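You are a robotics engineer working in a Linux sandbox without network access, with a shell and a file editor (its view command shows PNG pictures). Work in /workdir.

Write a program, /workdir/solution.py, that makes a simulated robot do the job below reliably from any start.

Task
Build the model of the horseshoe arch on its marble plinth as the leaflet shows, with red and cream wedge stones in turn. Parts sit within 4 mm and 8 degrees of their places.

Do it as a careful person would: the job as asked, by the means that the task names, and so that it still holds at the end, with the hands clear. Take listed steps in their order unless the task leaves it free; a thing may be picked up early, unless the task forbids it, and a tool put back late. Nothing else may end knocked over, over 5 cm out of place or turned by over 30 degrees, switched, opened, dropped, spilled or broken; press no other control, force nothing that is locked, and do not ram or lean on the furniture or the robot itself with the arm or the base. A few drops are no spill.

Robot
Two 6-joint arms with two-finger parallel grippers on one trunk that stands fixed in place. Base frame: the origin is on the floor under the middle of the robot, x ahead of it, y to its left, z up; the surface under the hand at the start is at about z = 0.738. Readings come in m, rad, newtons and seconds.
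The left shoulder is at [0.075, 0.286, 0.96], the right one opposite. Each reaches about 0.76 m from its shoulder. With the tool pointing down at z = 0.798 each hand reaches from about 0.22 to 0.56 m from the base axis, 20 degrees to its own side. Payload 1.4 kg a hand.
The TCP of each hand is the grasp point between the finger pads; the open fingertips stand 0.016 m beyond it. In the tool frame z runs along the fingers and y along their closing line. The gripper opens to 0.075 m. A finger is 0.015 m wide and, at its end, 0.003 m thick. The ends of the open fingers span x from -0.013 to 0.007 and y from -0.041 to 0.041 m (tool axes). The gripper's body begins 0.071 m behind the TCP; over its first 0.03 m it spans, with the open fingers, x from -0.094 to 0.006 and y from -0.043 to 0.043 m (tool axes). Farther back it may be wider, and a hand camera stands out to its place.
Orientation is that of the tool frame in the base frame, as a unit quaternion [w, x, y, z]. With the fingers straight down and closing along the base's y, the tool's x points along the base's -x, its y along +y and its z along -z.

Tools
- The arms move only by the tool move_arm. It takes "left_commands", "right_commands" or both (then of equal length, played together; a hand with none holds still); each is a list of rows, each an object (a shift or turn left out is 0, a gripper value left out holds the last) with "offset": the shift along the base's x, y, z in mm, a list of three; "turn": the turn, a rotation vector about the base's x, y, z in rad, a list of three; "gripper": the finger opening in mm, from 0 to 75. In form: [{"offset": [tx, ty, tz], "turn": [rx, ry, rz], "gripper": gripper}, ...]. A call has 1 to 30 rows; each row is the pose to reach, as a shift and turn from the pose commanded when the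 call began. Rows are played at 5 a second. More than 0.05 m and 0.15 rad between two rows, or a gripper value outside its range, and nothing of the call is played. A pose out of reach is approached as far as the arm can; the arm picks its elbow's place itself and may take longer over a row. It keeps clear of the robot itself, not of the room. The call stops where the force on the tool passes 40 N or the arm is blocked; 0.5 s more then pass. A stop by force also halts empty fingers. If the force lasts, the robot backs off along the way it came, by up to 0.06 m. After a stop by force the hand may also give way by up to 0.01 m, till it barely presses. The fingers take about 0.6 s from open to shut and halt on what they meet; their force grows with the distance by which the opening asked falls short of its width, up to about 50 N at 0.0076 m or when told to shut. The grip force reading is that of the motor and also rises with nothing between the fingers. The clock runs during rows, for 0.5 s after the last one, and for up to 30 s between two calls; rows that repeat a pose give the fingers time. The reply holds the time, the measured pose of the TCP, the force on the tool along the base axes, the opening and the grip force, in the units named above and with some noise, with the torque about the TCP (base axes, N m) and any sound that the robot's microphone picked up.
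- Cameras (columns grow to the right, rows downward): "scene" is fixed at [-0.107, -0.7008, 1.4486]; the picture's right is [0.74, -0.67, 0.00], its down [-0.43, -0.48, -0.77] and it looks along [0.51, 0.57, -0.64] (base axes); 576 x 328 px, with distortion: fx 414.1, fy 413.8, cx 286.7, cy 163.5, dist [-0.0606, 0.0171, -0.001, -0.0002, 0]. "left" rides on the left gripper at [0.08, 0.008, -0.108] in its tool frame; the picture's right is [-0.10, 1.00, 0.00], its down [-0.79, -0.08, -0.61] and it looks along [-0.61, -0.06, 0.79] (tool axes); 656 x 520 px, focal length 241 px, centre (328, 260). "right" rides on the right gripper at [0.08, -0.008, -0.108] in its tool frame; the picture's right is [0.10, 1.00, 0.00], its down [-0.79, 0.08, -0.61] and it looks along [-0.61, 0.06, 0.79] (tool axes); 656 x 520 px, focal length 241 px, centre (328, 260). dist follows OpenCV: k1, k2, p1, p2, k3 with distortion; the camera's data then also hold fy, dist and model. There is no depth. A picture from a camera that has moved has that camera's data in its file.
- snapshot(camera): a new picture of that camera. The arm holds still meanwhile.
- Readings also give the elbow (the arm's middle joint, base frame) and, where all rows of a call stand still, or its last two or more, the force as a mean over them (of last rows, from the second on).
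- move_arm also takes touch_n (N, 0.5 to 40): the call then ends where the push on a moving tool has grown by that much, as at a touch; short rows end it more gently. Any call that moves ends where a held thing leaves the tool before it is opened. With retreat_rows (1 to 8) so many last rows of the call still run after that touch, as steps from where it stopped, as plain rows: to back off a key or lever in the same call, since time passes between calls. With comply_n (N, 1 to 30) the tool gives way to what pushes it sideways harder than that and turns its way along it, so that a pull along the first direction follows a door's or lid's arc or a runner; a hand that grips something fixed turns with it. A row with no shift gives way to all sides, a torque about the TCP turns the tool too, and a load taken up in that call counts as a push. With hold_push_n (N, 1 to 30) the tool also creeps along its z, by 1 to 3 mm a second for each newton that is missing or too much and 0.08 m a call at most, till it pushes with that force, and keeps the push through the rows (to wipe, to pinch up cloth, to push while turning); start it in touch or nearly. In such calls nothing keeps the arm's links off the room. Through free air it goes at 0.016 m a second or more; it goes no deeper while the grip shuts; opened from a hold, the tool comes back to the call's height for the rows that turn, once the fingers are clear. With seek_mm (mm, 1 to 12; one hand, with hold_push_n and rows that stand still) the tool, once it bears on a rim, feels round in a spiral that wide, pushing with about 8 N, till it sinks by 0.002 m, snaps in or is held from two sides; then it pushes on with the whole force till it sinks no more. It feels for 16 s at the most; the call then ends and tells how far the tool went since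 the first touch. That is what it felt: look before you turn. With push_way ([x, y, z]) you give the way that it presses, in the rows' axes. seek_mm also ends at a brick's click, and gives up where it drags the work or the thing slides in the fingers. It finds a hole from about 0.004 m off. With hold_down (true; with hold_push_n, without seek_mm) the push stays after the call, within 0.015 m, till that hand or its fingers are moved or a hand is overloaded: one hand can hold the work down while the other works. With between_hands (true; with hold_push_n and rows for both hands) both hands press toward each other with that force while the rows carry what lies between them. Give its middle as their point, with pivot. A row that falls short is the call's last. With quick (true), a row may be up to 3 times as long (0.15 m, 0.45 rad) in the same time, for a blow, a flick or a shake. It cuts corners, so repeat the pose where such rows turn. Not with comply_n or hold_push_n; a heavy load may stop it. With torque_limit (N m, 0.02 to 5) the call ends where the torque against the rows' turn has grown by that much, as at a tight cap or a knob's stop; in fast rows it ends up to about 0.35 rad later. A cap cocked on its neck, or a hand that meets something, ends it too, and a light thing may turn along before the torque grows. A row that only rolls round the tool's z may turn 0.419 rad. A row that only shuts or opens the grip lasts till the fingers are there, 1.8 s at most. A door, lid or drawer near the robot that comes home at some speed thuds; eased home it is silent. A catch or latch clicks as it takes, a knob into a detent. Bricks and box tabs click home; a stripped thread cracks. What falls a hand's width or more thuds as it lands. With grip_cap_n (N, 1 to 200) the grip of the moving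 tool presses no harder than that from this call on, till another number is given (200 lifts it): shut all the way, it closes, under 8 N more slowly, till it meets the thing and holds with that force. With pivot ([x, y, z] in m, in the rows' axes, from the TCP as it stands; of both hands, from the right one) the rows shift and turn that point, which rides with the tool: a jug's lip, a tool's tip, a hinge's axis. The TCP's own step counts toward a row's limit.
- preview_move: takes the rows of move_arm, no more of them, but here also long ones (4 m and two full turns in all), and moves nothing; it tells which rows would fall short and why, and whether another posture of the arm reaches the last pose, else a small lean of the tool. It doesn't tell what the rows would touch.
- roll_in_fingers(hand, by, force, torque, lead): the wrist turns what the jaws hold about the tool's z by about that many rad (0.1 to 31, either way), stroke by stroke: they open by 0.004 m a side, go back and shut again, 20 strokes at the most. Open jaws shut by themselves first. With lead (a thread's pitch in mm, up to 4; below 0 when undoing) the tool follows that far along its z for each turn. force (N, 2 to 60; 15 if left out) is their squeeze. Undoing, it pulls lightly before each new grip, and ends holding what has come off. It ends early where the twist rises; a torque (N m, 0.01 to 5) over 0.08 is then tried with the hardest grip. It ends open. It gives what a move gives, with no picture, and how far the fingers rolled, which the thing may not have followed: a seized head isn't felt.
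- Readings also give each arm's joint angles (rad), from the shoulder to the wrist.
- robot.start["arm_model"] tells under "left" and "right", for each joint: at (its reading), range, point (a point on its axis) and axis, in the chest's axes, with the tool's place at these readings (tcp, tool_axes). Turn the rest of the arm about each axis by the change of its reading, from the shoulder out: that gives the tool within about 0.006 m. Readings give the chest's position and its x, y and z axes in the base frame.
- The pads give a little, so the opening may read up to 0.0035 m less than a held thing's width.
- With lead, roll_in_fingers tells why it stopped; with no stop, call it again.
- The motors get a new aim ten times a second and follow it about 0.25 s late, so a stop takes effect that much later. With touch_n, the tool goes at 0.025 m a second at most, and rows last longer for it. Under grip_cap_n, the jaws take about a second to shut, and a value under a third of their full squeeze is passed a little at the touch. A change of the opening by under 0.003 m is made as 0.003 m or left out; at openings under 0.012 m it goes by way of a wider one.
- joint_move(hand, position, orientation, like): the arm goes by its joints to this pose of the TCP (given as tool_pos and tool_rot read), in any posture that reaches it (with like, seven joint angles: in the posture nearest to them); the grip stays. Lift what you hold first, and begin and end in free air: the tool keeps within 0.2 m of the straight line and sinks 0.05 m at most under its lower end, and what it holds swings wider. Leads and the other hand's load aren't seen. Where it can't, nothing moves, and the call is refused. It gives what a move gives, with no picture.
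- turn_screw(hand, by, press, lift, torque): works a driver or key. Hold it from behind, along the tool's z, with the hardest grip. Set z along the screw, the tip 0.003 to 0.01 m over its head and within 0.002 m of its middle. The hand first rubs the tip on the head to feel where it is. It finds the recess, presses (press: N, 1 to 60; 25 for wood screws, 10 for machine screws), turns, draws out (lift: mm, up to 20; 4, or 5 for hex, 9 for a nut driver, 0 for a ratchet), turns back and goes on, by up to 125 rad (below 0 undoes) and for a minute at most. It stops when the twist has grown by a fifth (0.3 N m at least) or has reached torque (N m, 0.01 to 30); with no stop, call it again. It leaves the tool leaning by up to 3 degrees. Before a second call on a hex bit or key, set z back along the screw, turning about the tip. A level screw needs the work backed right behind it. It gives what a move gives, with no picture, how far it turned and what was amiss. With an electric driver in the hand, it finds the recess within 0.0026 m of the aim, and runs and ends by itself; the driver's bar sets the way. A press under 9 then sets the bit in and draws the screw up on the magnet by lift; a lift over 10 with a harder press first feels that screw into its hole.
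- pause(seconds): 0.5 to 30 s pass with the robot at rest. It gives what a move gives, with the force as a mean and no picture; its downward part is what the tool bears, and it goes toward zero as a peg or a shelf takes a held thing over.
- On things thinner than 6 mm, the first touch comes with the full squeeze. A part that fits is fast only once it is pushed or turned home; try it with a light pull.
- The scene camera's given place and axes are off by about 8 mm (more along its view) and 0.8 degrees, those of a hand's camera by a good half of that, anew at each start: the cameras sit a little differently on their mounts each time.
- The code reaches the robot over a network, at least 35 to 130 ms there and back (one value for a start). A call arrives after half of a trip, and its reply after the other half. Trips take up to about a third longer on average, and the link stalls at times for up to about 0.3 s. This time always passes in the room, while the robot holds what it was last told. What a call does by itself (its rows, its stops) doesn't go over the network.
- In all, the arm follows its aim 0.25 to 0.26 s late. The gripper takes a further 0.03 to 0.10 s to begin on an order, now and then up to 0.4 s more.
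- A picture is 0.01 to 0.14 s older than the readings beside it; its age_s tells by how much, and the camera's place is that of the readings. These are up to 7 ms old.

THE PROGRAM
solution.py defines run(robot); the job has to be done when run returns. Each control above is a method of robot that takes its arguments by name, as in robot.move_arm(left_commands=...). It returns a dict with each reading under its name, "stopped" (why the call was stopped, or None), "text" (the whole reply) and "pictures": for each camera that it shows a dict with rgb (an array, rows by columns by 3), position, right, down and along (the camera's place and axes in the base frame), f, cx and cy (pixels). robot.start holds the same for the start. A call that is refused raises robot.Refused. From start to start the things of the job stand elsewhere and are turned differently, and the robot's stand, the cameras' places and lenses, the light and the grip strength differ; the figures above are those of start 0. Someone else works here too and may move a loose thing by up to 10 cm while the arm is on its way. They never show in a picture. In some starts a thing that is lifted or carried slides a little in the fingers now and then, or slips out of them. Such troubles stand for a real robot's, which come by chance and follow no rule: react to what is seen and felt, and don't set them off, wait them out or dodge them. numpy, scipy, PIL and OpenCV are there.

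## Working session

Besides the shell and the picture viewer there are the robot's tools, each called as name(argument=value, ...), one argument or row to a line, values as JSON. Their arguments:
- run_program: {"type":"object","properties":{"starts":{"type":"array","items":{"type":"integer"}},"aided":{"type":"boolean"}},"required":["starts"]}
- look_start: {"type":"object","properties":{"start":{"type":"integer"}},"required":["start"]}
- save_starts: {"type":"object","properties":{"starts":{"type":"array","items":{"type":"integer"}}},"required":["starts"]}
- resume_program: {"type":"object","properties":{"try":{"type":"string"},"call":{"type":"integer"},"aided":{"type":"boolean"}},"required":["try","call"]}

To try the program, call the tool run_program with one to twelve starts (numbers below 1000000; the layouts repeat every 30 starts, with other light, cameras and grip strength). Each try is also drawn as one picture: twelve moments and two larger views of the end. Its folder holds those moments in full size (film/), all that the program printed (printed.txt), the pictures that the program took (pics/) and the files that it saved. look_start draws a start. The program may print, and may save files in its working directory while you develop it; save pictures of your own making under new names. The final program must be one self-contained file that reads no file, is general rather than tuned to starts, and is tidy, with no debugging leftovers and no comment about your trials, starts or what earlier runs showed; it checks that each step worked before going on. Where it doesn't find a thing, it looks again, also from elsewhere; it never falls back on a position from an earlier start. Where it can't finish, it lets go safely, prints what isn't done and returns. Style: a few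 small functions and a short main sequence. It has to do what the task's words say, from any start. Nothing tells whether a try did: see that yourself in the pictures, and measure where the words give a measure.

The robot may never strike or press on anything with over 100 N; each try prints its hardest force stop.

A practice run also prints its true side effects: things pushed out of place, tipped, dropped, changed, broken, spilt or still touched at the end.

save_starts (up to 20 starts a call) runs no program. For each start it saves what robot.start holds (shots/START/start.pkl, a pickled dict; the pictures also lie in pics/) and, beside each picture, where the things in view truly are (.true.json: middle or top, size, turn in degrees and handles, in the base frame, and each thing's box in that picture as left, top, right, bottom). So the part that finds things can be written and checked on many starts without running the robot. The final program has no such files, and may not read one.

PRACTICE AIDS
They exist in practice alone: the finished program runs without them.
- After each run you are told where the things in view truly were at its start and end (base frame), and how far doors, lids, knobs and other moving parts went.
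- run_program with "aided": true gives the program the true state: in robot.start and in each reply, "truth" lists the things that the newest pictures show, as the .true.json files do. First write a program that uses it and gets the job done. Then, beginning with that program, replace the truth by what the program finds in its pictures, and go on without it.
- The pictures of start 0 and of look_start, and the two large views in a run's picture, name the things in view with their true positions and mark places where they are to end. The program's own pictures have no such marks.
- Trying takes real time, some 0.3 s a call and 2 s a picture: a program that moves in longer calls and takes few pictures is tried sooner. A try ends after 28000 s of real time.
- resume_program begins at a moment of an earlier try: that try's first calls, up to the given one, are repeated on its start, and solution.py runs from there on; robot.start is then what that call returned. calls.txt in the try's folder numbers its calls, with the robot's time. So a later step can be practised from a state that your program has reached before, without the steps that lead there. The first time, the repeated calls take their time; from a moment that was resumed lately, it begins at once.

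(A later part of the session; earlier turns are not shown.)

```bash
cd /workdir/dev; cat src/30_belief.py src/40_finding.py
```

```text
# ---------------------------------------------------------------- what is known, and how well

class Belief:
    """One Gaussian over the errors of everything that is estimated, in slots of six."""

    def __init__(self, slots=56):
        self.mean, self.cov = np.zeros(6 * slots), np.zeros((6 * slots, 6 * slots))
        self.free = list(np.arange(6 * slots).reshape(-1, 6))

    def claim(self, sigma=0):
        slot = self.free.pop(0)
        self.reset(slot, sigma)
        return slot

    def release(self, slot):
        self.reset(slot, 0)
        self.free.append(slot)

    def reset(self, slot, sigma):
        self.mean[slot] = self.cov[slot] = self.cov[:, slot] = 0
        self.loosen(slot, sigma)

    def loosen(self, slot, sigma):
        """Adds doubt, given in mm and mrad."""
        self.cov[slot, slot] += (np.asarray(sigma) * 1e-3) ** 2

    def root(self):
        """A matrix that turns unit noise into errors with this covariance."""
        used = np.flatnonzero(self.cov.diagonal())
        values, vectors = np.linalg.eigh(self.cov[np.ix_(used, used)])
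        root = np.zeros((len(self.mean), len(used)))
        root[used] = vectors * np.sqrt(values.clip(min=0))
        return root


class Frame:
    """An estimated pose that rides on a parent; with no parent it stands in the world."""

    def __init__(self, belief, local, sigma, parent=None):
        self.belief, self.slot = belief, belief.claim()
        self.attach(parent, local, sigma)

    def attach(self, parent, local, sigma, pivot=None):
        self.parent, self.local = parent, local
        self.pivot = local[:3, 3] if pivot is None else pivot
        self.belief.reset(self.slot, sigma)

    def relative(self):
        error = self.belief.mean[self.slot]
        T = pose(turn=error[3:])
        T[:3, 3] = self.pivot + error[:3] - T[:3, :3] @ self.pivot
        return T @ self.local

    def pose(self):
        return self.parent.pose() @ self.relative() if self.parent else self.relative()

    def motion(self):
        """The world twist (shift, turn) of this frame for each number in the belief."""
        above = self.parent.pose() if self.parent else np.eye(4)
        J = self.parent.motion() if self.parent else np.zeros((6, len(self.belief.mean)))
        axes = above[:3, :3]
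        J[:3, self.slot[:3]] = J[3:, self.slot[3:]] = axes
        J[:3, self.slot[3:]] = np.cross(apply(above, self.pivot), axes.T).T
        return J


class Thing(Frame):
    def __init__(self, belief, kind, local, sigma, parent=None):
        super().__init__(belief, local, sigma, parent)
        self.kind = kind
        self.seat = None
        self.match, self.share = None, 0  # how well and how much of it the last picture showed
        self.judged_from = np.inf  # the distance from which its kind was last told
        self.seen_from = []

    def middle(self):
        return apply(self.pose(), self.kind.shape.middle)

    def shows(self):
        return self.share > 0.3 and (self.match or 0) > GOOD_MATCH

    def amiss(self):
        return self.share > 0.5 and (self.match or 0) < FAIR_MATCH

    def confirmed(self):
        return any(norm(eye - self.seen_from[0]) > 0.04 for eye in self.seen_from)


def camera_pose(picture):
    axes = np.column_stack([picture[axis] for axis in ("right", "down", "along")])
    return pose(picture["position"], Rotation.from_matrix(axes).as_rotvec())


def tool_pose(reply, hand):
    turn = Rotation.from_quat(np.roll(reply[hand + "_tool_rot"], -1))
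    return pose(reply[hand + "_tool_pos"], turn.as_rotvec())


class ArmModel:
    """Where an arm and its camera truly are, given the readings."""

    def __init__(self, belief, hand, start):
        self.belief, self.hand, self.side = belief, hand, SIDES[hand]
        self.socket = pose((0.06, 0.3 * self.side, 0.96))
        self.base = Frame(belief, self.socket, (4, 4, 10, 10, 10, 10))
        self.offsets, self.slack = belief.claim(25), belief.claim()
        self.mount = inv(tool_pose(start, hand)) @ camera_pose(start["pictures"][hand])
        self.camera = Frame(belief, self.mount, (3.5, 3.5, 3.5, 5, 5, 5), self)
        self.outline = Thing(belief, OPEN_HAND, np.eye(4), (0.1, 0.1, 0.1, 1, 1, 1), self)
        self.width = start[hand + "_width"]
        self.read(tool_pose(start, hand))
        self.pictured_at, self.cache = self.q, (None, None)

    def read(self, tool):
        self.q = solve_joints(self.side, inv(self.socket) @ tool)

    def note_picture(self, picture):
        """Takes the posture from a picture; the play and the small errors are new each time."""
        self.read(camera_pose(picture) @ inv(self.mount))
        self.belief.reset(self.slack, (2, 1, 1, 1.3, 1.3, 1.5))
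        travel, self.pictured_at = np.sqrt(norm(self.q - self.pictured_at)), self.q
        self.belief.loosen(self.offsets, 0.4 * travel)
        self.belief.loosen(self.base.slot, 0.15 * travel)

    def rough(self):
        """Whether no picture has told the arm's errors yet."""
        J = self.camera.motion()[3:5]
        return np.trace(J @ self.belief.cov @ J.T) > 0.02 ** 2

    def links(self, q):
        bent = q + sag(self.side, q.reshape(-1, 6)[-1]) + self.belief.mean[self.offsets]
        return self.base.pose() @ link_poses(self.side, bent)

    def links_now(self):
        key = self.q.tobytes() + self.belief.mean.tobytes()
        if key != self.cache[0]:
            self.cache = key, self.links(self.q + self.belief.mean[self.slack])
        return self.cache[1]

    def pose(self):
        return self.links_now()[-1]

    def motion(self):
        J, links = self.base.motion(), self.links_now()[:6]
        axes = np.einsum("ijk,ik->ij", links[:, :3, :3], joint_axes(self.side)[:6])
        J[:, self.offsets] = J[:, self.slack] = np.c_[np.cross(links[:, :3, 3], axes), axes].T
        return J

    def joints_for(self, T):
        """The readings at which the tool truly has the poses T, the sag left aside."""
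        return solve_joints(self.side, inv(self.base.pose()) @ T) - self.belief.mean[self.offsets]

    def blinds(self):
        """The shapes of the hand, with their poses, that block its own camera's view."""
        return [(PALM, self.pose())] + [
            (shape, self.pose() @ pose(s * self.width / 2 * Y)) for s, shape in FINGERS.items()]


# ---------------------------------------------------------------- pictures

CHANNELS = np.float32([[0.3, 0.59, 0.11], [0.8, -0.8, 0], [0.4, 0.4, -0.8]])


def sample(image, pixels, method=cv2.INTER_LINEAR, outside=0):
    pixels = pixels.astype(np.float32)
    return cv2.remap(image, pixels[..., 0], pixels[..., 1], method, borderValue=outside)


class View:
    """A picture of a hand camera, prepared for finding edges and colours in it."""

    def __init__(self, picture, arm):
        self.arm, self.f = arm, picture["f"]
        self.centre = np.array([picture["cx"], picture["cy"]]) - 0.5
        rgb = cv2.GaussianBlur(np.float32(picture["rgb"]), (0, 0), 0.6)
        image = cv2.transform(rgb, CHANNELS)
        usual = np.median(image[:len(image) // 2, :, 0])
        gain, self.light = np.clip(130 / usual, 1, 2), image[..., 0] / usual
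        self.slopes = [cv2.Sobel(image, -1, *way, scale=gain / 8) for way in ((1, 0), (0, 1))]
        self.redness = cv2.GaussianBlur(np.log((rgb[..., 0] + 10) / (rgb[..., 1] + 10)), (0, 0), 0.8)
        self.refresh()

    def refresh(self):
        self.camera = self.arm.camera.pose()
        self.eye = self.camera[:3, 3]

    def project(self, points):
        local = (points - self.eye) @ self.camera[:3, :3]
        return local[..., :2] / local[..., 2:].clip(min=1e-3) * self.f + self.centre

    def shows(self, points):
        return (np.abs(self.project(points) - self.centre) < self.centre - 5).all(-1)

    def within_range(self, points, share=1):
        """Whether points of the table are near and steep enough to tell parts apart there."""
        return norm(points - self.eye, axis=-1) < share * min(0.62, 2 * (self.eye[2] - TABLE))

    def flow(self, points):
        """How the pixels of the points move for each of the six parts of a world twist."""
        local = (points - self.eye) @ self.camera[:3, :3]
        right_down, along = self.camera[:3, :2].T, self.camera[:3, 2]
        shift = (right_down - (local[:, :2] / local[:, 2:])[..., None] * along) * self.f / local[:, 2:, None]
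        return np.concatenate([shift, np.cross(points[:, None], shift)], 2)

    def outline(self, shape, T, blinds, most):
        """Pixels, normals and flow of the edge points in sight, and the share that is in sight."""
        facing = shape.edges_seen(apply(inv(T), self.eye))
        seen = facing[self.shows(apply(T, shape.points[facing]))]
        for blind, back in blinds:
            margin = 0.3 * MM if blind in FINGERS.values() else -0.8 * MM  # parts that touch share their edges
            seen = seen[~blind.hides(apply(back, self.eye), apply(back @ T, shape.points[seen]), margin)]
        share = len(seen) / max(len(facing), 1)
        seen = seen[np.linspace(0, len(seen) - 1, min(len(seen), most)).astype(int)]
        points = apply(T, shape.points[seen])
        flow = self.flow(points)
        along = unit(np.einsum("ijk,ik->ij", flow[..., :3], shape.tangents[seen] @ T[:3, :3].T))
        return self.project(points), along[:, ::-1] * (-1, 1), flow, share

    def slope_across(self, pixels, normals, method=cv2.INTER_CUBIC):
        return sum(sample(self.slopes[i], pixels, method) * normals[:, None, i, None] for i in (0, 1))

    def nearest_edges(self, pixels, normals, reach):
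        """For each point, the distance along its normal to the likeliest edge, and its clearness."""
        steps = span(2.5 * reach + 1, 0.5)
        slope = self.slope_across(pixels[:, None] + normals[:, None] * steps[:, None], normals)
        size = norm(slope, axis=2)
        before, peak, after = size[:, :-2], size[:, 1:-1], size[:, 2:]
        offset = steps[1:-1] + 0.25 * (after - before) / np.maximum(2 * peak - before - after, 1e-6)
        offset += 0.16 * np.sign(slope[:, 1:-1, 0])  # blur pushes an edge toward its dark side
        clearness = np.where((peak >= before) & (peak > after), peak ** 2 / (peak ** 2 + 25), 0)
        best = np.arange(len(pixels)), (clearness * np.exp(-0.5 * (offset / reach) ** 2)
                                        * peak ** 0.3).argmax(1)
        return offset[best] * (clearness[best] > 0), clearness[best]

    def fit(self, pixels, normals, flow, weights, z, reaches):
        """Moves the points, by flow @ z with z of unit prior, onto edges.

        Gives z, its information matrix, and how well an edge bears out each point.
        """
        across = np.einsum("ijk,ij->ik", flow, normals)
        for reach in reaches:
            offset, clearness = self.nearest_edges(pixels + flow @ z, normals, reach)
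            wanted = offset + across @ z
            for _ in range(3):
                miss = (wanted - across @ z) / reach
                trust = weights * clearness / (1 + 2 * miss ** 2) ** 2 / (0.3 * reach) ** 2
                information = across.T * trust @ across + np.eye(len(z))
                z = np.linalg.solve(information, across.T @ (trust * wanted))
        return z, information, clearness * np.exp(-0.5 * ((wanted - across @ z) / 0.7) ** 2)

    def search(self, pixels, normals, flow, weights):
        """Like fit, for points that may be many pixels off: tries out the main ways to move."""
        thin = slice(None, None, len(pixels) // 250 + 1)
        pixels, normals, flow, weights = pixels[thin], normals[thin], flow[thin], weights[thin] * thin.step
        _, sizes, ways = np.linalg.svd(flow.reshape(-1, flow.shape[2]), full_matrices=False)
        sizes, ways = sizes[:12] / np.sqrt(len(pixels)), ways[:12]
        if sizes[0] < 1.2:
            return np.zeros(flow.shape[2])
        flow = flow @ ways.T
        tries = RANDOM.normal(0, 1.3, (int(min(15 * np.prod(1 + sizes[:3]), 4000)), len(ways)))
        tries[:, 3:] = tries[0] = 0
        size = norm(self.slope_across(pixels[:, None] + np.swapaxes(flow @ tries.T, 1, 2), normals,
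                                      cv2.INTER_LINEAR), axis=2)
        starts = [0, *np.argsort(-(size / (size + 8)).mean(0))[:10]]
        reaches = [r for r in (6, 6, 4, 4, 3, 2, 1.5, 1) if r < max(sizes[0], 3.5)]
        fits = [self.fit(pixels, normals, flow, weights, tries[i], reaches) for i in starts]
        return max(fits, key=lambda fit: fit[2].mean() - 0.002 * fit[0] @ fit[0])[0] @ ways


def match(normals, support):
    """How well an outline is borne out, with weight on the direction in which it is worst."""
    shares = (normals @ spins(Z, 6, np.pi)[:, :2, 0].T) ** 4
    by_direction = (support @ shares + 2 * support.mean()) / (shares.sum(0) + 2)
    return (support.mean() + by_direction.min()) / 2


# ---------------------------------------------------------------- finding things

GOOD_MATCH, FAIR_MATCH = 0.57, 0.42
FACES = {PLINTH: (PLINTH_TOP * MM * Z / 2, 0 * Y), LEAFLET: ((-0.0217, 0, 0.1353), -np.pi / 3 * Y)}
ON_TABLE, ANY_WAY = np.array([(1, 1, 0, 0, 0, 20), (1, 1, 1, 20, 20, 20)])  # doubts, in mm and mrad


def rim(kind, T, gap):
    """Points just inside and just outside the large face of the plinth or the leaflet."""
    plane = pose(*FACES[kind])
    a = np.arange(28) * 2 * np.pi / 28
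    square = np.c_[np.cos(a), np.sin(a), 0 * a]
    square /= np.abs(square).max(1, keepdims=True)
    half = np.abs(apply(inv(plane), kind.shape.points)).max(0)
    return [apply(T @ plane, square * (half + step)) for step in (-gap, gap)]


class Finder:
    """Looks in one picture for things that stand on the table and are not known yet."""

    def __init__(self, view, known):
        self.view, self.blinds, self.redness = view, [], view.redness.copy()
        sizes = np.array([norm(view.slopes[0] * c + view.slopes[1] * s, axis=2)
                          for c, s in np.float32(spins(Z, 8, np.pi)[:, :2, 0])])
        sizes = (sizes - np.roll(sizes, 4, 0)).clip(min=0) ** 2
        self.edges = np.array([[cv2.dilate(size / (size + 25), np.ones((width, width))) for size in sizes]
                               for width in (3, 7)])  # for small and for large outlines
        for shape, T in view.arm.blinds() + [(thing.kind.shape, thing.pose()) for thing in known]:
            self.cover(shape, T)

    def cover(self, shape, T):
        """Takes what a known shape hides out of the search."""
        self.blinds.append((shape, inv(T)))
        covered = np.zeros(self.redness.shape, np.uint8)
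        for piece in shape.pieces:
            corners = np.int32(self.view.project(apply(T, piece)).clip(-9999, 9999))
            cv2.fillConvexPoly(covered, cv2.convexHull(corners), 1)
        covered = cv2.dilate(covered, np.ones((5, 5))) > 0
        self.redness[covered], self.edges[..., covered] = np.nan, 0.3

    def redness_at(self, points):
        return sample(self.redness, self.view.project(points), outside=np.nan)
< truncated lines 319-328 >
            if len(pixels) < 20:
                return 0, T, 0
            z, _, support = self.view.fit(pixels, normals, flow @ twists * sigma * 1e-3, 0.3, np.zeros(6), reaches)
            shift, turn = (z * sigma * 1e-3).reshape(2, 3)
            T = pose(middle + shift, turn) @ pose(-middle) @ T
        return match(normals, support) / kind.clearness, T, share

    def large_thing(self, kind, poses, shifts, sigma):
        """The best fit of the plinth or the leaflet among the shifted poses, or None."""
        guesses = []
        for T in poses:
            inner, outer = (self.redness_at(p + shifts[:, None]) for p in rim(kind, T, 16 * MM))
            contrast = np.tanh((outer - inner).clip(min=0) / 0.2) * np.clip((0.45 - inner) / 0.15, 0, 1)
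            scores = np.nan_to_num(contrast, nan=0.3).mean(1)
            guesses += [(scores[i], moved(T, shifts[i])) for i in np.argsort(-scores)[:2]]
        guesses.sort(key=lambda guess: -guess[0])
        fits = [self.refine(kind, T, sigma, [(8, 6, 4), (4, 3, 2), (2, 1, 1)]) for _, T in guesses[:10]]
        fits = [fit for fit in fits if fit[0] > GOOD_MATCH and fit[2] > (0.6 if kind is PLINTH else 0.4)]
        return max(fits, key=lambda fit: fit[0])[1] if fits else None

    def blobs(self, cells):
        """Colours and places of the spots that differ from the table; cells is a 2-D grid."""
        redness = np.where(self.view.within_range(cells), self.redness_at(cells), np.float32("nan"))
        disc = cv2.getStructuringElement(cv2.MORPH_ELLIPSE, (19, 19))
        table = cv2.morphologyEx(np.nan_to_num(redness), cv2.MORPH_CLOSE, disc)
        table = cv2.morphologyEx(table, cv2.MORPH_OPEN, disc)
        spots = {"teal": redness < -0.17,
                 "pale": (redness < table - 0.07) & (redness < 0.36) & (table > 0.15),
                 "red": (redness > table + 0.06) & (redness > 0.48)}
        for colour, spot in spots.items():
            depth = cv2.GaussianBlur(cv2.distanceTransform(np.uint8(spot), cv2.DIST_L2, 5), (0, 0), 1)
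            peaks = (depth > 1.2) & (depth == cv2.dilate(depth, np.ones((7, 7))))
            for i in np.argsort(-depth[peaks])[:20]:
                yield colour, cells[peaks][i]

    def slide(self, kind, T, edges):
        """Slides a pose over the table to where most edges agree with it."""
        pixels, normals, flow, _ = self.view.outline(kind.shape, T, [], 60)
        if len(pixels) < 20:
            return 0, T
        reach = max(0.03, kind.shape.radius * 0.9)
        shifts = grid(span(reach, reach / 10), span(reach, reach / 10), [0])
        u, v = np.rint(pixels[..., None] + flow[..., :3] @ shifts.T).astype(int).transpose(1, 0, 2)
        way = np.rint(np.arctan2(normals[:, 1], normals[:, 0]) * 8 / np.pi).astype(int)[:, None] % 8
        scores = edges.take(np.ravel_multi_index((way, v, u), edges.shape, "clip")).mean(0)
        return scores.max(), moved(T, shifts[scores.argmax()])

    def looks_like(self, kind, T):
        """Whether the colour fits, and whether a cream stone's top is bright and has no bore."""
        inside = apply(T, 0.6 * kind.shape.skin[::4] + 0.4 * kind.shape.middle)
        redness = self.redness_at(inside[None])
        agrees = redness > 0.46 if kind.colour == "red" else redness < 0.38
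        if kind is CREAM:
            top = grid(span(7 * MM, MM), span(7 * MM, MM), [T[2, 3] - TABLE]) + T[:3, 3]
            light = sample(self.view.light, self.view.project(top[None]))
            if light.min() < 0.6 * max(np.median(light), 1):
                return False
        return agrees.sum() > 0.4 * np.isfinite(redness).sum()

    def fits(self, kind, rest, place):
        """Fits of a part that lies in this way near the place, as (match, kind, pose, share in sight)."""
        ray = place - self.view.eye
        middle = place + ray * (apply(rest, kind.shape.middle)[2] - place[2]) / ray[2]
        large = int(kind.shape.radius * self.view.f / norm(ray) > 30)
        headings = spins(Z, 1 if kind.round and abs(rest[2, 2]) > 0.9 else 24)
        guesses = [self.slide(kind, T, self.edges[large]) for T in pose(middle * (1, 1, 0)) @ headings @ rest]
        for score, T in sorted(guesses, key=lambda guess: -guess[0])[:8]:
            if score > 0.36:
                score, T, share = self.refine(kind, T, 8 * ON_TABLE, [(8, 6, 4)] * large + [(3, 2, 2), (1.5, 1, 1)])
                if self.looks_like(kind, T):
                    yield score * share ** 0.3 * (1 if rest is kind.rests[0] else 0.92), kind, T, share

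    def part(self, colour, place, any_rest):
        """The fit that explains a blob best; a fair fit gives the place for a second round."""
        best = (0, None, None, 0)
        for _ in range(2):
            fits = [fit for kind in STOCK if kind.colour == colour
                    for rest in (kind.rests if any_rest else kind.rests[:1]) for fit in self.fits(kind, rest, place)]
            best = max([best, *fits], key=lambda fit: fit[0])
            if best[0] < FAIR_MATCH:
                break
            place = apply(best[2], best[1].shape.middle)
        return best


class World:
    """The things on the table, kept up to date by every picture."""

    def __init__(self):
        self.belief = Belief()
        self.plinth = self.leaflet = self.cells = None
        self.parts, self.expected = [], dict(STOCK)
        self.ground, self.reserved = [], []  # where the table is known to be, and is to be kept free
        self.lost_at = []
        self.upset = False  # whether parts may lie otherwise than they were laid out

    def things(self):
        return [thing for thing in (self.plinth, self.leaflet) if thing] + self.parts

    def standing(self):
        return [thing for thing in self.things() if thing.parent in (None, self.plinth)]

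    def loose(self, kind=None):
        return [part for part in self.parts if not part.parent and kind in (None, part.kind)]

    def missing(self):
        return [kind for kind, count in self.expected.items()
                if sum(part.kind is kind and part.confirmed() for part in self.parts) < count]

    def forget(self, part):
        if part.confirmed():
            self.lost_at.append(part.middle())
        self.parts.remove(part)
        self.belief.release(part.slot)

    def hidden(self, point, eye):
        return any(thing.kind.shape.hides(apply(back, eye), apply(back, [point]), 0)[0]
                   for thing in self.standing() if norm(thing.middle() - point) > 0.07
                   for back in [inv(thing.pose())])

    def outlines(self, view, things, root):
        """For each thing in sight: pixels, normals, flow for the whitened errors, and weights."""
        view.refresh()
        shapes = [(thing, thing.kind.shape, inv(thing.pose())) for thing in self.things()]
        hand = [(shape, inv(T)) for shape, T in view.arm.blinds()]
        camera, outlines = view.arm.camera.motion(), {}
        for thing in things:
            blinds = hand + [(shape, back) for other, shape, back in shapes if other is not thing]
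            large = thing.kind.shape.radius > 0.06
            pixels, normals, flow, thing.share = view.outline(
                thing.kind.shape, thing.pose(), [] if thing.kind is OPEN_HAND else blinds, 220 if large else 90)
            if len(pixels) >= 15:
                weights = np.full(len(pixels), 0.08 if thing.kind is LEAFLET else 0.25)
                outlines[thing] = pixels, normals, flow @ ((thing.motion() - camera) @ root), weights
        return outlines

    def align(self, view, things):
        """Fits the things to the picture together, and learns from those that match."""
        before, root = self.belief.mean.copy(), self.belief.root()
        z = information = None
        for thing in things:
            thing.match = None
        for reaches in ((3, 2, 1.5, 1), (1, 1)):
            outlines = self.outlines(view, things, root)
            if outlines and z is None:
                z = view.search(*map(np.concatenate, zip(*outlines.values())))
                self.belief.mean = before + root @ z
                outlines = self.outlines(view, things, root) if z.any() else outlines
            if not outlines:
                self.belief.mean = before
                return view.refresh()
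            pixels, normals, flow, weights = map(np.concatenate, zip(*outlines.values()))
            z, information, support = view.fit(pixels - flow @ z, normals, flow, weights, z, reaches)
            self.belief.mean = before + root @ z
            for thing, (_, normals, _, _) in outlines.items():
                thing.match = match(normals, support[:len(normals)]) / thing.kind.clearness
                support = support[len(normals):]
            things = [thing for thing in outlines if thing.match > FAIR_MATCH]
            if view.arm.rough() and np.average([thing.match for thing in outlines],
                                               weights=[len(o[0]) for o in outlines.values()]) < 0.52:
                things = []
        self.belief.cov = root @ np.linalg.solve(information, root.T)
        view.refresh()
        for thing in things:
            if thing.match > GOOD_MATCH and thing.share > 0.5:
                thing.seen_from.append(view.eye)

    def realign(self, view, thing, sigma):
        """Fits a thing where it is believed to be or, if that is clearly better, shifted by some sigma."""
        before, fits = (self.belief.mean, self.belief.cov), []
        for share, handicap in ((0, 0), (0.3, 0.05), (1, 0.08)):
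            self.belief.mean, self.belief.cov = (array.copy() for array in before)
            self.belief.loosen(thing.slot, share * np.array(sigma))
            self.align(view, [thing])
            fits.append((max(thing.match or 0, FAIR_MATCH) - handicap, thing.match, self.belief.mean, self.belief.cov))
            if fits[-1][0] > 0.8 or not thing.share:
                break
        _, thing.match, self.belief.mean, self.belief.cov = max(fits, key=lambda fit: fit[0])
        view.refresh()

    def find_plinth(self, view):
        """Finds the plinth at first, or again after it was moved; its x points to the robot's right."""
        centre, reach = (self.plinth.middle(), (0.13, 0.13)) if self.plinth else ((0.52, 0), (0.22, 0.62))
        poses = pose((*centre[:2], TABLE), -np.pi * Z) @ spins(Z, 30, np.pi)
        shifts = grid(span(reach[0], 0.012), span(reach[1], 0.012), [0])
        rough = view.arm.rough()
        sigma = 20 * ON_TABLE + rough * np.array([0, 0, 15, 50, 50, 0])
        others = [thing for thing in self.things() if self.plinth not in (thing, thing.parent)]
        T = Finder(view, [] if rough else others).large_thing(PLINTH, poses, shifts, sigma)
        if T is None or self.plinth and rough:
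            return
        if self.plinth and T[:3, 0] @ self.plinth.pose()[:3, 0] < 0:
            T = T @ PLINTH.likes[1]
        ray = T[:3, 3] - view.eye
        level = pose(view.eye + ray * (TABLE - view.eye[2]) / ray[2], np.arctan2(T[1, 0], T[0, 0]) * Z)
        if self.plinth:
            self.plinth.attach(None, level, 3 * ON_TABLE)
        else:
            self.plinth = Thing(self.belief, PLINTH, level, (40, 40, 0, 0, 0, 100))
            across, along = span(0.72, 0.004), span(0.38, 0.004)
            self.cells = apply(level, grid(across, along, [0.014])).reshape(len(across), -1, 3)
        self.align(view, [self.plinth])

    def find_leaflet(self, view):
        behind = self.plinth.pose() @ pose(0.3 * Y, np.pi / 2 * Z)
        shifts = grid(span(0.16, 0.012), span(0.36, 0.012), [0]) @ behind[:3, :3].T
        poses = behind @ pose(turn=np.outer(span(0.36, 0.06), Z))
        T = Finder(view, self.things()).large_thing(
            LEAFLET, poses, shifts, np.array([20, 20, 1, 4, 4, 100]))
        if T is not None:
            level = pose((*T[:2, 3], TABLE), np.arctan2(T[1, 0], T[0, 0]) * Z)
            self.leaflet = self.leaflet or Thing(self.belief, LEAFLET, level, 0)
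            self.leaflet.attach(None, level, (5, 5, 0.5, 2, 2, 20))
            self.align(view, [self.leaflet])

    def find_parts(self, view, doubted):
        """Tells anew what the doubted parts are, and adds the parts that were not known."""
        finder = Finder(view, [thing for thing in self.things() if thing not in doubted])
        blobs = list(finder.blobs(self.cells))
        for part in doubted:
            if all(norm((place - part.middle())[:2]) > part.kind.shape.radius for _, place in blobs) \
                    or not part.confirmed():
                if part.match < FAIR_MATCH:
                    self.forget(part)
        for colour, place in blobs:
            if np.isnan(finder.redness_at(place[None, None])) or not self.belief.free:
                continue
            score, kind, T, share = finder.part(colour, place, self.upset)
            if score > GOOD_MATCH and share > 0.7:
                part = self.enter(kind, T, score)
                part.judged_from = norm(place - view.eye)
                self.align(view, [part])
                finder.cover(part.kind.shape, part.pose())

    def enter(self, kind, T, score):
        """Notes a part that was found, unless what was thought to be there fits as well."""
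        there = [old for old in self.loose() if norm((old.middle() - apply(T, kind.shape.middle))[:2]) < 0.022]
        for old in there:
            if (old.match or 0) > score - 0.03:
                return old
            if old.kind is kind and kind.offset(old.pose(), T)[1] < 0.15:
                old.attach(None, moved(old.pose(), (T - old.pose())[:3, 3]), 3 * ON_TABLE)
                return old
        part = Thing(self.belief, kind, T, 6 * ON_TABLE)
        for old in there:
            part.seen_from += old.seen_from
            self.forget(old)
        self.parts.append(part)
        return part

    def observe(self, arm, picture):
        """Brings everything that stands on the table up to date with a new picture."""
        arm.note_picture(picture)
        view = View(picture, arm)
        if arm.width > OPEN - 0.5 * MM and len(arm.outline.seen_from) < 6:
            self.align(view, [arm.outline])
        for thing in self.standing():
            self.belief.loosen(thing.slot, 0.06 * thing.seat.doubt if thing.seat else (0.05, 0.05, 0, 0, 0, 0.4))
        self.align(view, self.standing())
        if not self.plinth or self.plinth.share > 0.25 and (self.plinth.match or 0) < 0.5:
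            self.find_plinth(view)
        if not self.plinth or arm.rough():
            return view
        if not self.leaflet or self.leaflet.amiss():
            self.find_leaflet(view)
        doubted = [part for part in self.loose()
                   if part.match is not None and part.share > 0.8 and view.within_range(part.middle(), 0.85)
                   and (part.match < FAIR_MATCH or norm(part.middle() - view.eye) < 0.65 * part.judged_from)]
        if doubted or self.missing():
            self.find_parts(view, doubted)
        return view
```

```bash
cd /workdir/dev; cat src/50_planning.py
```

```text
# ---------------------------------------------------------------- planning

GAPE = 14 * MM  # how much wider than a part the fingers open
HOVER = 0.04
TRANSFER_COST = 3
PLATFORM = skin(box((-100, 145), (-430, 430), (790, 870)).reshape(-1, 3), 0.02)
HAND_BALLS = np.array([(x, y, -83, 12) for x in (-83, -64, -44, -24, -5) for y in (-40, -20, 0, 20, 40)]
                      + [(x, 0, -73, 3) for x in range(-92, 5, 5)]
                      + [(-44, 0, z, 34) for z in (-115, -145, -175)]
                      + [(x, 0, -124, 12) for x in (0, 20, 40, 60)]
                      + [(86, y, -117, 19) for y in (-20, 0, 20)]) * MM


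def finger_balls(width, opening):
    """Points (x, y, z, radius) on the fingers in all places from one opening to the other."""
    corners = np.roll(FINGER_SIDE, 1, 0)[:7] * MM
    line = np.concatenate([np.linspace(a, b, int(norm(b - a) / (4 * MM)) + 1, endpoint=False)
                           for a, b in zip(corners, corners[1:])])
    x, z, thick = line[(line[:, 1] > -0.016) | (np.arange(len(line)) % 2 == 0)].T
    layers = np.linspace(width / 2 + 0 * thick, opening / 2 + thick, 3)
    return np.concatenate([np.c_[x, s * y, z, 2 * MM * (z < -0.016)] for y in layers for s in (1, -1)])


def arm_balls(links):
    """Centres and radii of balls round the forearm and the wrist."""
    places = {2: [(-0.03, 0, 0), (-0.06, 0, 0.06), (-0.06, 0, 0.11), (-0.06, 0, 0.16), (-0.06, 0, 0.2)],
              3: [(0, 0, 0), (-0.04, 0, 0.035), (-0.062, 0, WRIST)]}
    centres = np.concatenate([apply(links[:, i], points) for i, points in places.items()], 1)
    return centres, np.full(centres.shape[1], 0.044)


def leeway(q):
    return np.minimum(q - LOWEST, HIGHEST - q).min(-1)


def surface(things):
    return np.concatenate([PLATFORM] + [apply(thing.pose(), thing.kind.shape.skin) for thing in things])


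def arm_surface(arm):
    links = arm.links_now()
    centres = np.r_[arm_balls(links[None])[0][0], apply(links[-1], HAND_BALLS[:, :3]), links[:, :3, 3]]
    return (centres[:, None] + 0.05 * unit(RANDOM.normal(size=(60, 3)))).reshape(-1, 3)


class Room:
    """What an arm must not touch: the table, and surfaces given as points."""

    def __init__(self, *surfaces):
        self.tree = cKDTree(np.concatenate(surfaces), leafsize=32)

    def clearance(self, links, balls, enough):
        """For each posture, the gap between the room and the arm with these balls on its tool.

        Where the tool is the only link given, only the hand is checked.
        """
        gap = np.full(len(links), float(enough))
        hand = [HAND_BALLS[-10:], HAND_BALLS[25:-10], HAND_BALLS[:25], balls[::5], balls]
        for group in [None] * (links.shape[1] > 1) + hand:
            for some in np.array_split(np.flatnonzero(gap > 0), len(gap) // 500 + 1):
                centres, radii = arm_balls(links[some]) if group is None else (
                    apply(links[some, -1], group[:, :3]), group[:, 3])
                distance = self.tree.query(centres, eps=0.03, distance_upper_bound=enough + radii.max())[0]
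                height = (centres[..., 2] - TABLE) * np.where(radii > 0, 1, 2.2)  # fingertips may go lower
                gap[some] = np.minimum(gap[some], (np.minimum(distance, height) - radii).min(1))
        return gap.clip(min=0)


def route(arm, room, start, goal, balls):
    """Joint postures from start to goal, by way of a raised posture near each, or None."""
    def raised(q):
        T = arm.links(q)[-1]
        inward = unit((arm.socket - T)[:3, 3] * (1, 1, 0))
        shifts = grid([0.03, 0.07, 0.12, 0.18, 0.25, 0.32], [0, 0.12]) @ [Z, inward]
        return [q, *arm.joints_for(moved(T, shifts)).clip(LOWEST + 0.08, HIGHEST - 0.08)]

    def leg(a, b):
        ends = link_poses(arm.side, np.array([a, b]))
        length = norm(ends[0, -1, :3, 3] - ends[1, -1, :3, 3]) + 0.1 * norm(b - a)
        gap = room.clearance(arm.links(np.linspace(a, b, int(length / 0.012) + 2)), balls, 0.035)
        floor = np.clip(min(gap[0] if a is start else 1, gap[-1] if b is goal else 1) - 1.5 * MM, None, 8 * MM)
        return length * (1 + 25 * np.mean((1 - gap / 0.035) ** 2)) if gap.min() > floor else np.inf

    best = (np.inf, None)
    firsts, lasts = [(leg(start, a), a) for a in raised(start)], [(leg(b, goal), b) for b in raised(goal)]
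    for (up, a), (down, b) in sorted(product(firsts, lasts), key=lambda pair: pair[0][0] + pair[1][0]):
        if up + down + 0.2 * norm(b - a) < best[0]:
            best = min(best, (up + leg(a, b) + down, [start, a, b, goal]), key=lambda way: way[0])
    return best[1]


class Station:
    """A pose at which a part is taken or left, with the cost of each arm and grasp there.

    The shifts lead in from free air.  The owner is the part that is taken, or the seat.  A wide
    station is turned against its part, which the fingers turn square as they shut from wide open.
    """

    def __init__(self, kind, T, arms, room, shifts=(HOVER * Z, 0 * Z), cost=0, owner=None, wide=False):
        self.kind, self.pose, self.arms, self.room = kind, T, arms, room
        self.shifts, self.owner, self.wide, self.checked = np.array(shifts), owner, wide, False
        tools = T @ kind.likes @ kind.grasps[:, None]
        usable = tools[..., 2, 2] < -0.2
        if isinstance(owner, Seat):
            usable = (tools[..., 2, 2] < 0.3) & (kind.costs[:, None] < 2)
        self.costs = np.full((len(arms), *usable.shape), np.inf, np.float32)
        for costs, arm in zip(self.costs, arms):
            q = arm.joints_for(self.path(tools[usable]))
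            free = leeway(q).min(0)
            costs[usable] = np.where(free > 0.04, 2 * np.exp(-free.clip(0) / 0.1), np.inf)
            costs[usable] += (0.6 / q[-1, :, 2]) ** 4  # a stretched arm is unsteady
            for failed in arm.failures:
                costs += 2 * np.exp(-(((tools - failed) * (3, 3, 3, 30)) ** 2).sum((2, 3)))
        tilt = np.arccos(-tools[..., 2, 2].clip(-1, 1))
        self.costs += cost + TRANSFER_COST / 2 + kind.costs[:, None] + 0.4 * tilt ** 2

    def path(self, tools):
        return tools + (pose(self.shifts) - np.eye(4))[:, None]

    def check(self):
        """Adds what it costs to come near other things."""
        for (costs, arm), width in product(zip(self.costs, self.arms), set(self.kind.widths)):
            grasp, like = np.nonzero(np.isfinite(costs) & (self.kind.widths == width)[:, None])
            if len(grasp) and not self.checked:
                q = arm.joints_for(self.path(self.pose @ self.kind.likes[like] @ self.kind.grasps[grasp]))
                links = arm.base.pose() @ link_poses(arm.side, q.reshape(-1, 6))
                balls = finger_balls(OPEN, OPEN) if self.wide else finger_balls(width, width + GAPE)
                gap = self.room.clearance(links, balls, 12 * MM).reshape(q.shape[:2]).min(0)
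                costs[grasp, like] += np.where(gap > 2.5 * MM, 2.5 * (1 - gap / (12 * MM)) ** 3, np.inf)
        self.checked = True
        return self

    def hold(self, choice):
        """The arm, the tool's pose in the part's frame, and the width, for a choice of grasp."""
        arm, grasp = np.unravel_index(choice, self.costs.shape[:2])
        like = self.kind.likes[self.costs[arm, grasp].argmin()]
        return self.arms[arm], like @ self.kind.grasps[grasp], self.kind.widths[grasp]


def cheapest_chain(layers):
    """The cheapest way through one station of each layer, as cost, stations and grasps."""
    if not all(layers):
        return np.inf, [], []
    tables = {id(layer): np.array([station.costs.min(2).ravel() for station in layer]) for layer in layers}
    while True:
        total, trail = np.zeros(len(layers[0])), []
        for before, after in zip(layers, layers[1:]):
            taken = total[:, None] + tables[id(before)]
            left = taken.min(0) + tables[id(after)]
            total = left.min(1)
            trail.append((taken.argmin(0), left.argmin(1)))
        if np.isinf(total.min()):
            return np.inf, [], []
        picks, choices = [total.argmin()], []
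        for origin, choice in reversed(trail):
            choices.insert(0, choice[picks[0]])
            picks.insert(0, origin[choices[0]])
        if all(layer[i].checked for layer, i in zip(layers, picks)):
            return total.min(), [layer[i] for layer, i in zip(layers, picks)], choices
        for layer, i in zip(layers, picks):
            if not layer[i].checked:
                layer[i].check()
                tables[id(layer)][i] = layer[i].costs.min(2).ravel()


def free_spots(world, kind, points):
    """Roomy places on the table, among those over which the things were laid out."""
    cells = world.cells[::3, ::3].reshape(-1, 3)
    x, y, _ = apply(inv(world.plinth.pose()), cells).T
    cells = cells[y < np.abs(x) - 0.2, :2]
    sides = ConvexHull(world.ground).equations
    inside = -(cells @ sides[:, :2].T + sides[:, 2]).max(1)
    taken = np.concatenate([points, *world.reserved])[::3, :2]
    room = np.minimum(cKDTree(taken).query(cells)[0], np.where(inside > 0, inside + 0.05, 0))
    spots = []
    while len(spots) < 20 and room.max() > np.abs(kind.shape.corners[:, :2]).max() + 0.016:
        spots.append(np.r_[cells[room.argmax()], 0])
        room[norm(cells - spots[-1][:2], axis=1) < 0.06] = 0
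    return spots


def stops_for(world, arms, kind):
    """Stations at which a part can be set down on the table; wedges also on their thin end."""
    points = surface(world.standing())
    room = Room(points)
    return [Station(kind, pose(spot) @ heading @ rest, arms, room, (HOVER * Z, 0.5 * MM * Z), i)
            for spot in free_spots(world, kind, points)
            for i, rest in enumerate(kind.rests[:2 if kind in STONES else 1])
            for heading in spins(Z, 1 if kind.round else 12)]


def sources_for(arms, part, others):
    """Stations at which a part can be taken from the table among these surfaces."""
    T, middle = part.pose(), part.middle()
    stations = [Station(part.kind, T, arms, Room(others), owner=part)]
    if not part.kind.round and stations[0].check().costs.min() > 4.5:
        room = Room(others, surface([part]))
        stations += [Station(part.kind, pose(middle, turn * Z) @ pose(-middle) @ T, arms, room,
                             cost=1 + 6 * abs(turn), owner=part, wide=True) for turn in span(0.6, 0.15) if turn]
    return stations


def source_in_hand(arms, part):
    """The station of a part that a hand holds already."""
    kind = part.kind.held_by(inv(part.relative()), part.parent.width)
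    station = Station(kind, part.pose(), arms, None, owner=part)
    station.costs[:], station.checked = np.inf, True
    station.costs[arms.index(part.parent), -1] = 0
    return station


def plan_transfer(world, arms, parts, seats):
    """The stations and grasps by which one of the parts gets to a seat, or with no seats aside."""
    sources, axes = [], world.plinth.pose()[:3, :3].T
    for part in parts:
        others = surface(thing for thing in world.standing() if thing is not part)
        if part.parent in arms:
            sources.append(source_in_hand(arms, part))
        elif part.parent:
            sources += [Station(part.kind, part.pose(), arms, Room(others), (shifts - shifts[-1]) @ axes, owner=part)
                        for shifts, _ in part.seat.ways[:1]]
        else:
            sources += sources_for(arms, part, others)
    kind, room = sources[0].kind, Room(surface(t for t in world.standing() if not t.parent or t not in parts))
    goals = [Station(kind, world.plinth.pose() @ seat.local, arms, room, shifts @ axes, cost, seat)
             for seat in seats for shifts, cost in seat.ways]
    best, stops = cheapest_chain([sources, goals]), []
    for count in (1, 2, 3):
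        if best[0] > (count + 1.5) * TRANSFER_COST:
            stops = stops or stops_for(world, arms, kind)
            layers = [sources] + [stops] * count + [goals] * bool(seats)
            best = min(best, cheapest_chain(layers), key=lambda plan: plan[0])
    return best[1:]


def cost_to_take(arms, part, others):
    return min(station.check().costs.min() for station in sources_for(arms, part, others))


def blockers(world, arms, part):
    """Loose parts that have to go before this one can be taken."""
    staying = [thing for thing in world.standing() if thing not in world.loose()]
    going = []
    if np.isfinite(cost_to_take(arms, part, surface(staying))):
        for other in sorted(world.loose(), key=lambda other: -norm(other.middle() - part.middle()))[:-1]:
            far = norm(other.middle() - part.middle()) > 0.3
            free = far or np.isfinite(cost_to_take(arms, part, surface(staying + [other])))
            (staying if free else going).append(other)
    return going


def free_grasps(steps):
    """For each seat from the springers on, the tool poses that the model itself leaves free."""
    ground = pose((1, 0, TABLE))
    built, result = [apply(ground, PLINTH.shape.skin)], []
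    for step in steps:
        room = Room(*built)
        for seat in step:
            kind = seat.kind
            built.append(apply(ground @ seat.local, kind.shape.skin))
            if not kind.round:
                tools = (seat.local @ kind.likes @ kind.grasps[kind.costs < 1.2, None]).reshape(-1, 4, 4)
                tools = tools + (pose(seat.ways[-1][0]) - np.eye(4))[:, None]
                balls = finger_balls(kind.widths[0], kind.widths[0] + GAPE)
                gap = room.clearance(ground @ tools[-1, :, None], balls, 4 * MM)
                result.append(tools[0, (gap > 3 * MM) & (tools[0, :, 2, 2] < 0.3)])
    return result


def sweep(start, goal):
    """Points of the table that the plinth passes over between two poses."""
    slab = PLINTH.shape.skin[PLINTH.shape.skin[:, 2] < 2 * MM][::3]
    return np.linspace(apply(start, slab), apply(goal, slab), 5)[1:].reshape(-1, 3)


def plan_stand(world, arms, grasps):
    """A nearby pose in which the arms reach all seats of the plinth, or None if it may stay."""
    def awkwardness(T):
        return sum(8 / (0.1 + sum((leeway(arm.joints_for(T @ tools)) > 0.07).sum() for arm in arms)) ** 1.5
                   for tools in grasps)

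    now = world.plinth.pose()
    best = (awkwardness(now) - 1.5, None)
    if best[0] > 0:
        leaflet = cKDTree(surface([world.leaflet])[:, :2])
        for x, y, turn in grid(span(0.044, 0.011), span(0.044, 0.022), span(0.36, 0.06)):
            T = moved(now, (x, y, 0), turn * Z)
            if x < 0.005 and np.hypot(x, y) < 0.045 and leaflet.query(sweep(now, T)[:, :2])[0].min() > 0.008:
                cost = awkwardness(T) + abs(turn) + 5 * abs(y) + 0.4 * len(in_the_way(world, sweep(now, T)))
                best = min(best, (cost, T), key=lambda stand: stand[0])
    return best[1]


def in_the_way(world, points):
    tree = cKDTree(points[:, :2])
    return [part for part in world.loose()
            if tree.query(apply(part.pose(), part.kind.shape.corners)[:, :2])[0].min() < 0.012]


def viewpoint(world, arms, point, used, ideal=None):
    """An arm and a tool pose that show the point, not from where it was looked at before.

    The camera comes near the ideal place; with none it looks down from a forearm's length.
    """
    room, best = Room(surface(world.standing())), (np.inf, None, None)
    for arm in arms:
        turn, radius, z = grid(span(0.9, 0.15), np.arange(0.14, 0.56, 0.04), (1, 1.05, 1.1, 1.15)).T
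        outward = pose(turn=np.outer(turn, Z))[:, :3, :3] @ unit((point - arm.socket[:3, 3]) * (1, 1, 0))
        eyes = arm.socket[:3, 3] * (1, 1, 0) + outward * radius[:, None] + np.outer(z, Z)
        rays = unit(point - eyes)
        right = unit(np.cross(Z + outward * 0.7, rays))
        cameras = pose(eyes)
        cameras[:, :3, :3] = np.stack([right, np.cross(rays, right), rays], 2)
        tools = cameras @ pose(turn=-0.36 * X) @ inv(arm.mount)
        q = arm.joints_for(tools)
        costs = 0.08 * norm(q - arm.q, axis=1) + (3 * np.abs(norm(point - eyes, axis=1) - 0.36) + rays[:, 2]
                                                  if ideal is None else 6 * norm(eyes - ideal, axis=1))
        for eye in used:
            costs += np.exp(-(norm(eyes - eye, axis=1) / 0.13) ** 2)
        safe = (tools[:, 2, 3] > 0.92) if world.leaflet else (tools[:, 2, 3] > 1.03) & (radius < 0.31)
        costs[~safe | (leeway(q) < 0.1) | (eyes[:, 0] < 0.18)] = np.inf
        for i in np.argsort(costs):
            if costs[i] < best[0] and not world.hidden(point, eyes[i]) and room.clearance(
                    arm.links(q[i])[None], finger_balls(OPEN, OPEN), 0.05) >= 0.05:
                best = (costs[i], arm, tools[i])
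    return best[1:]
```

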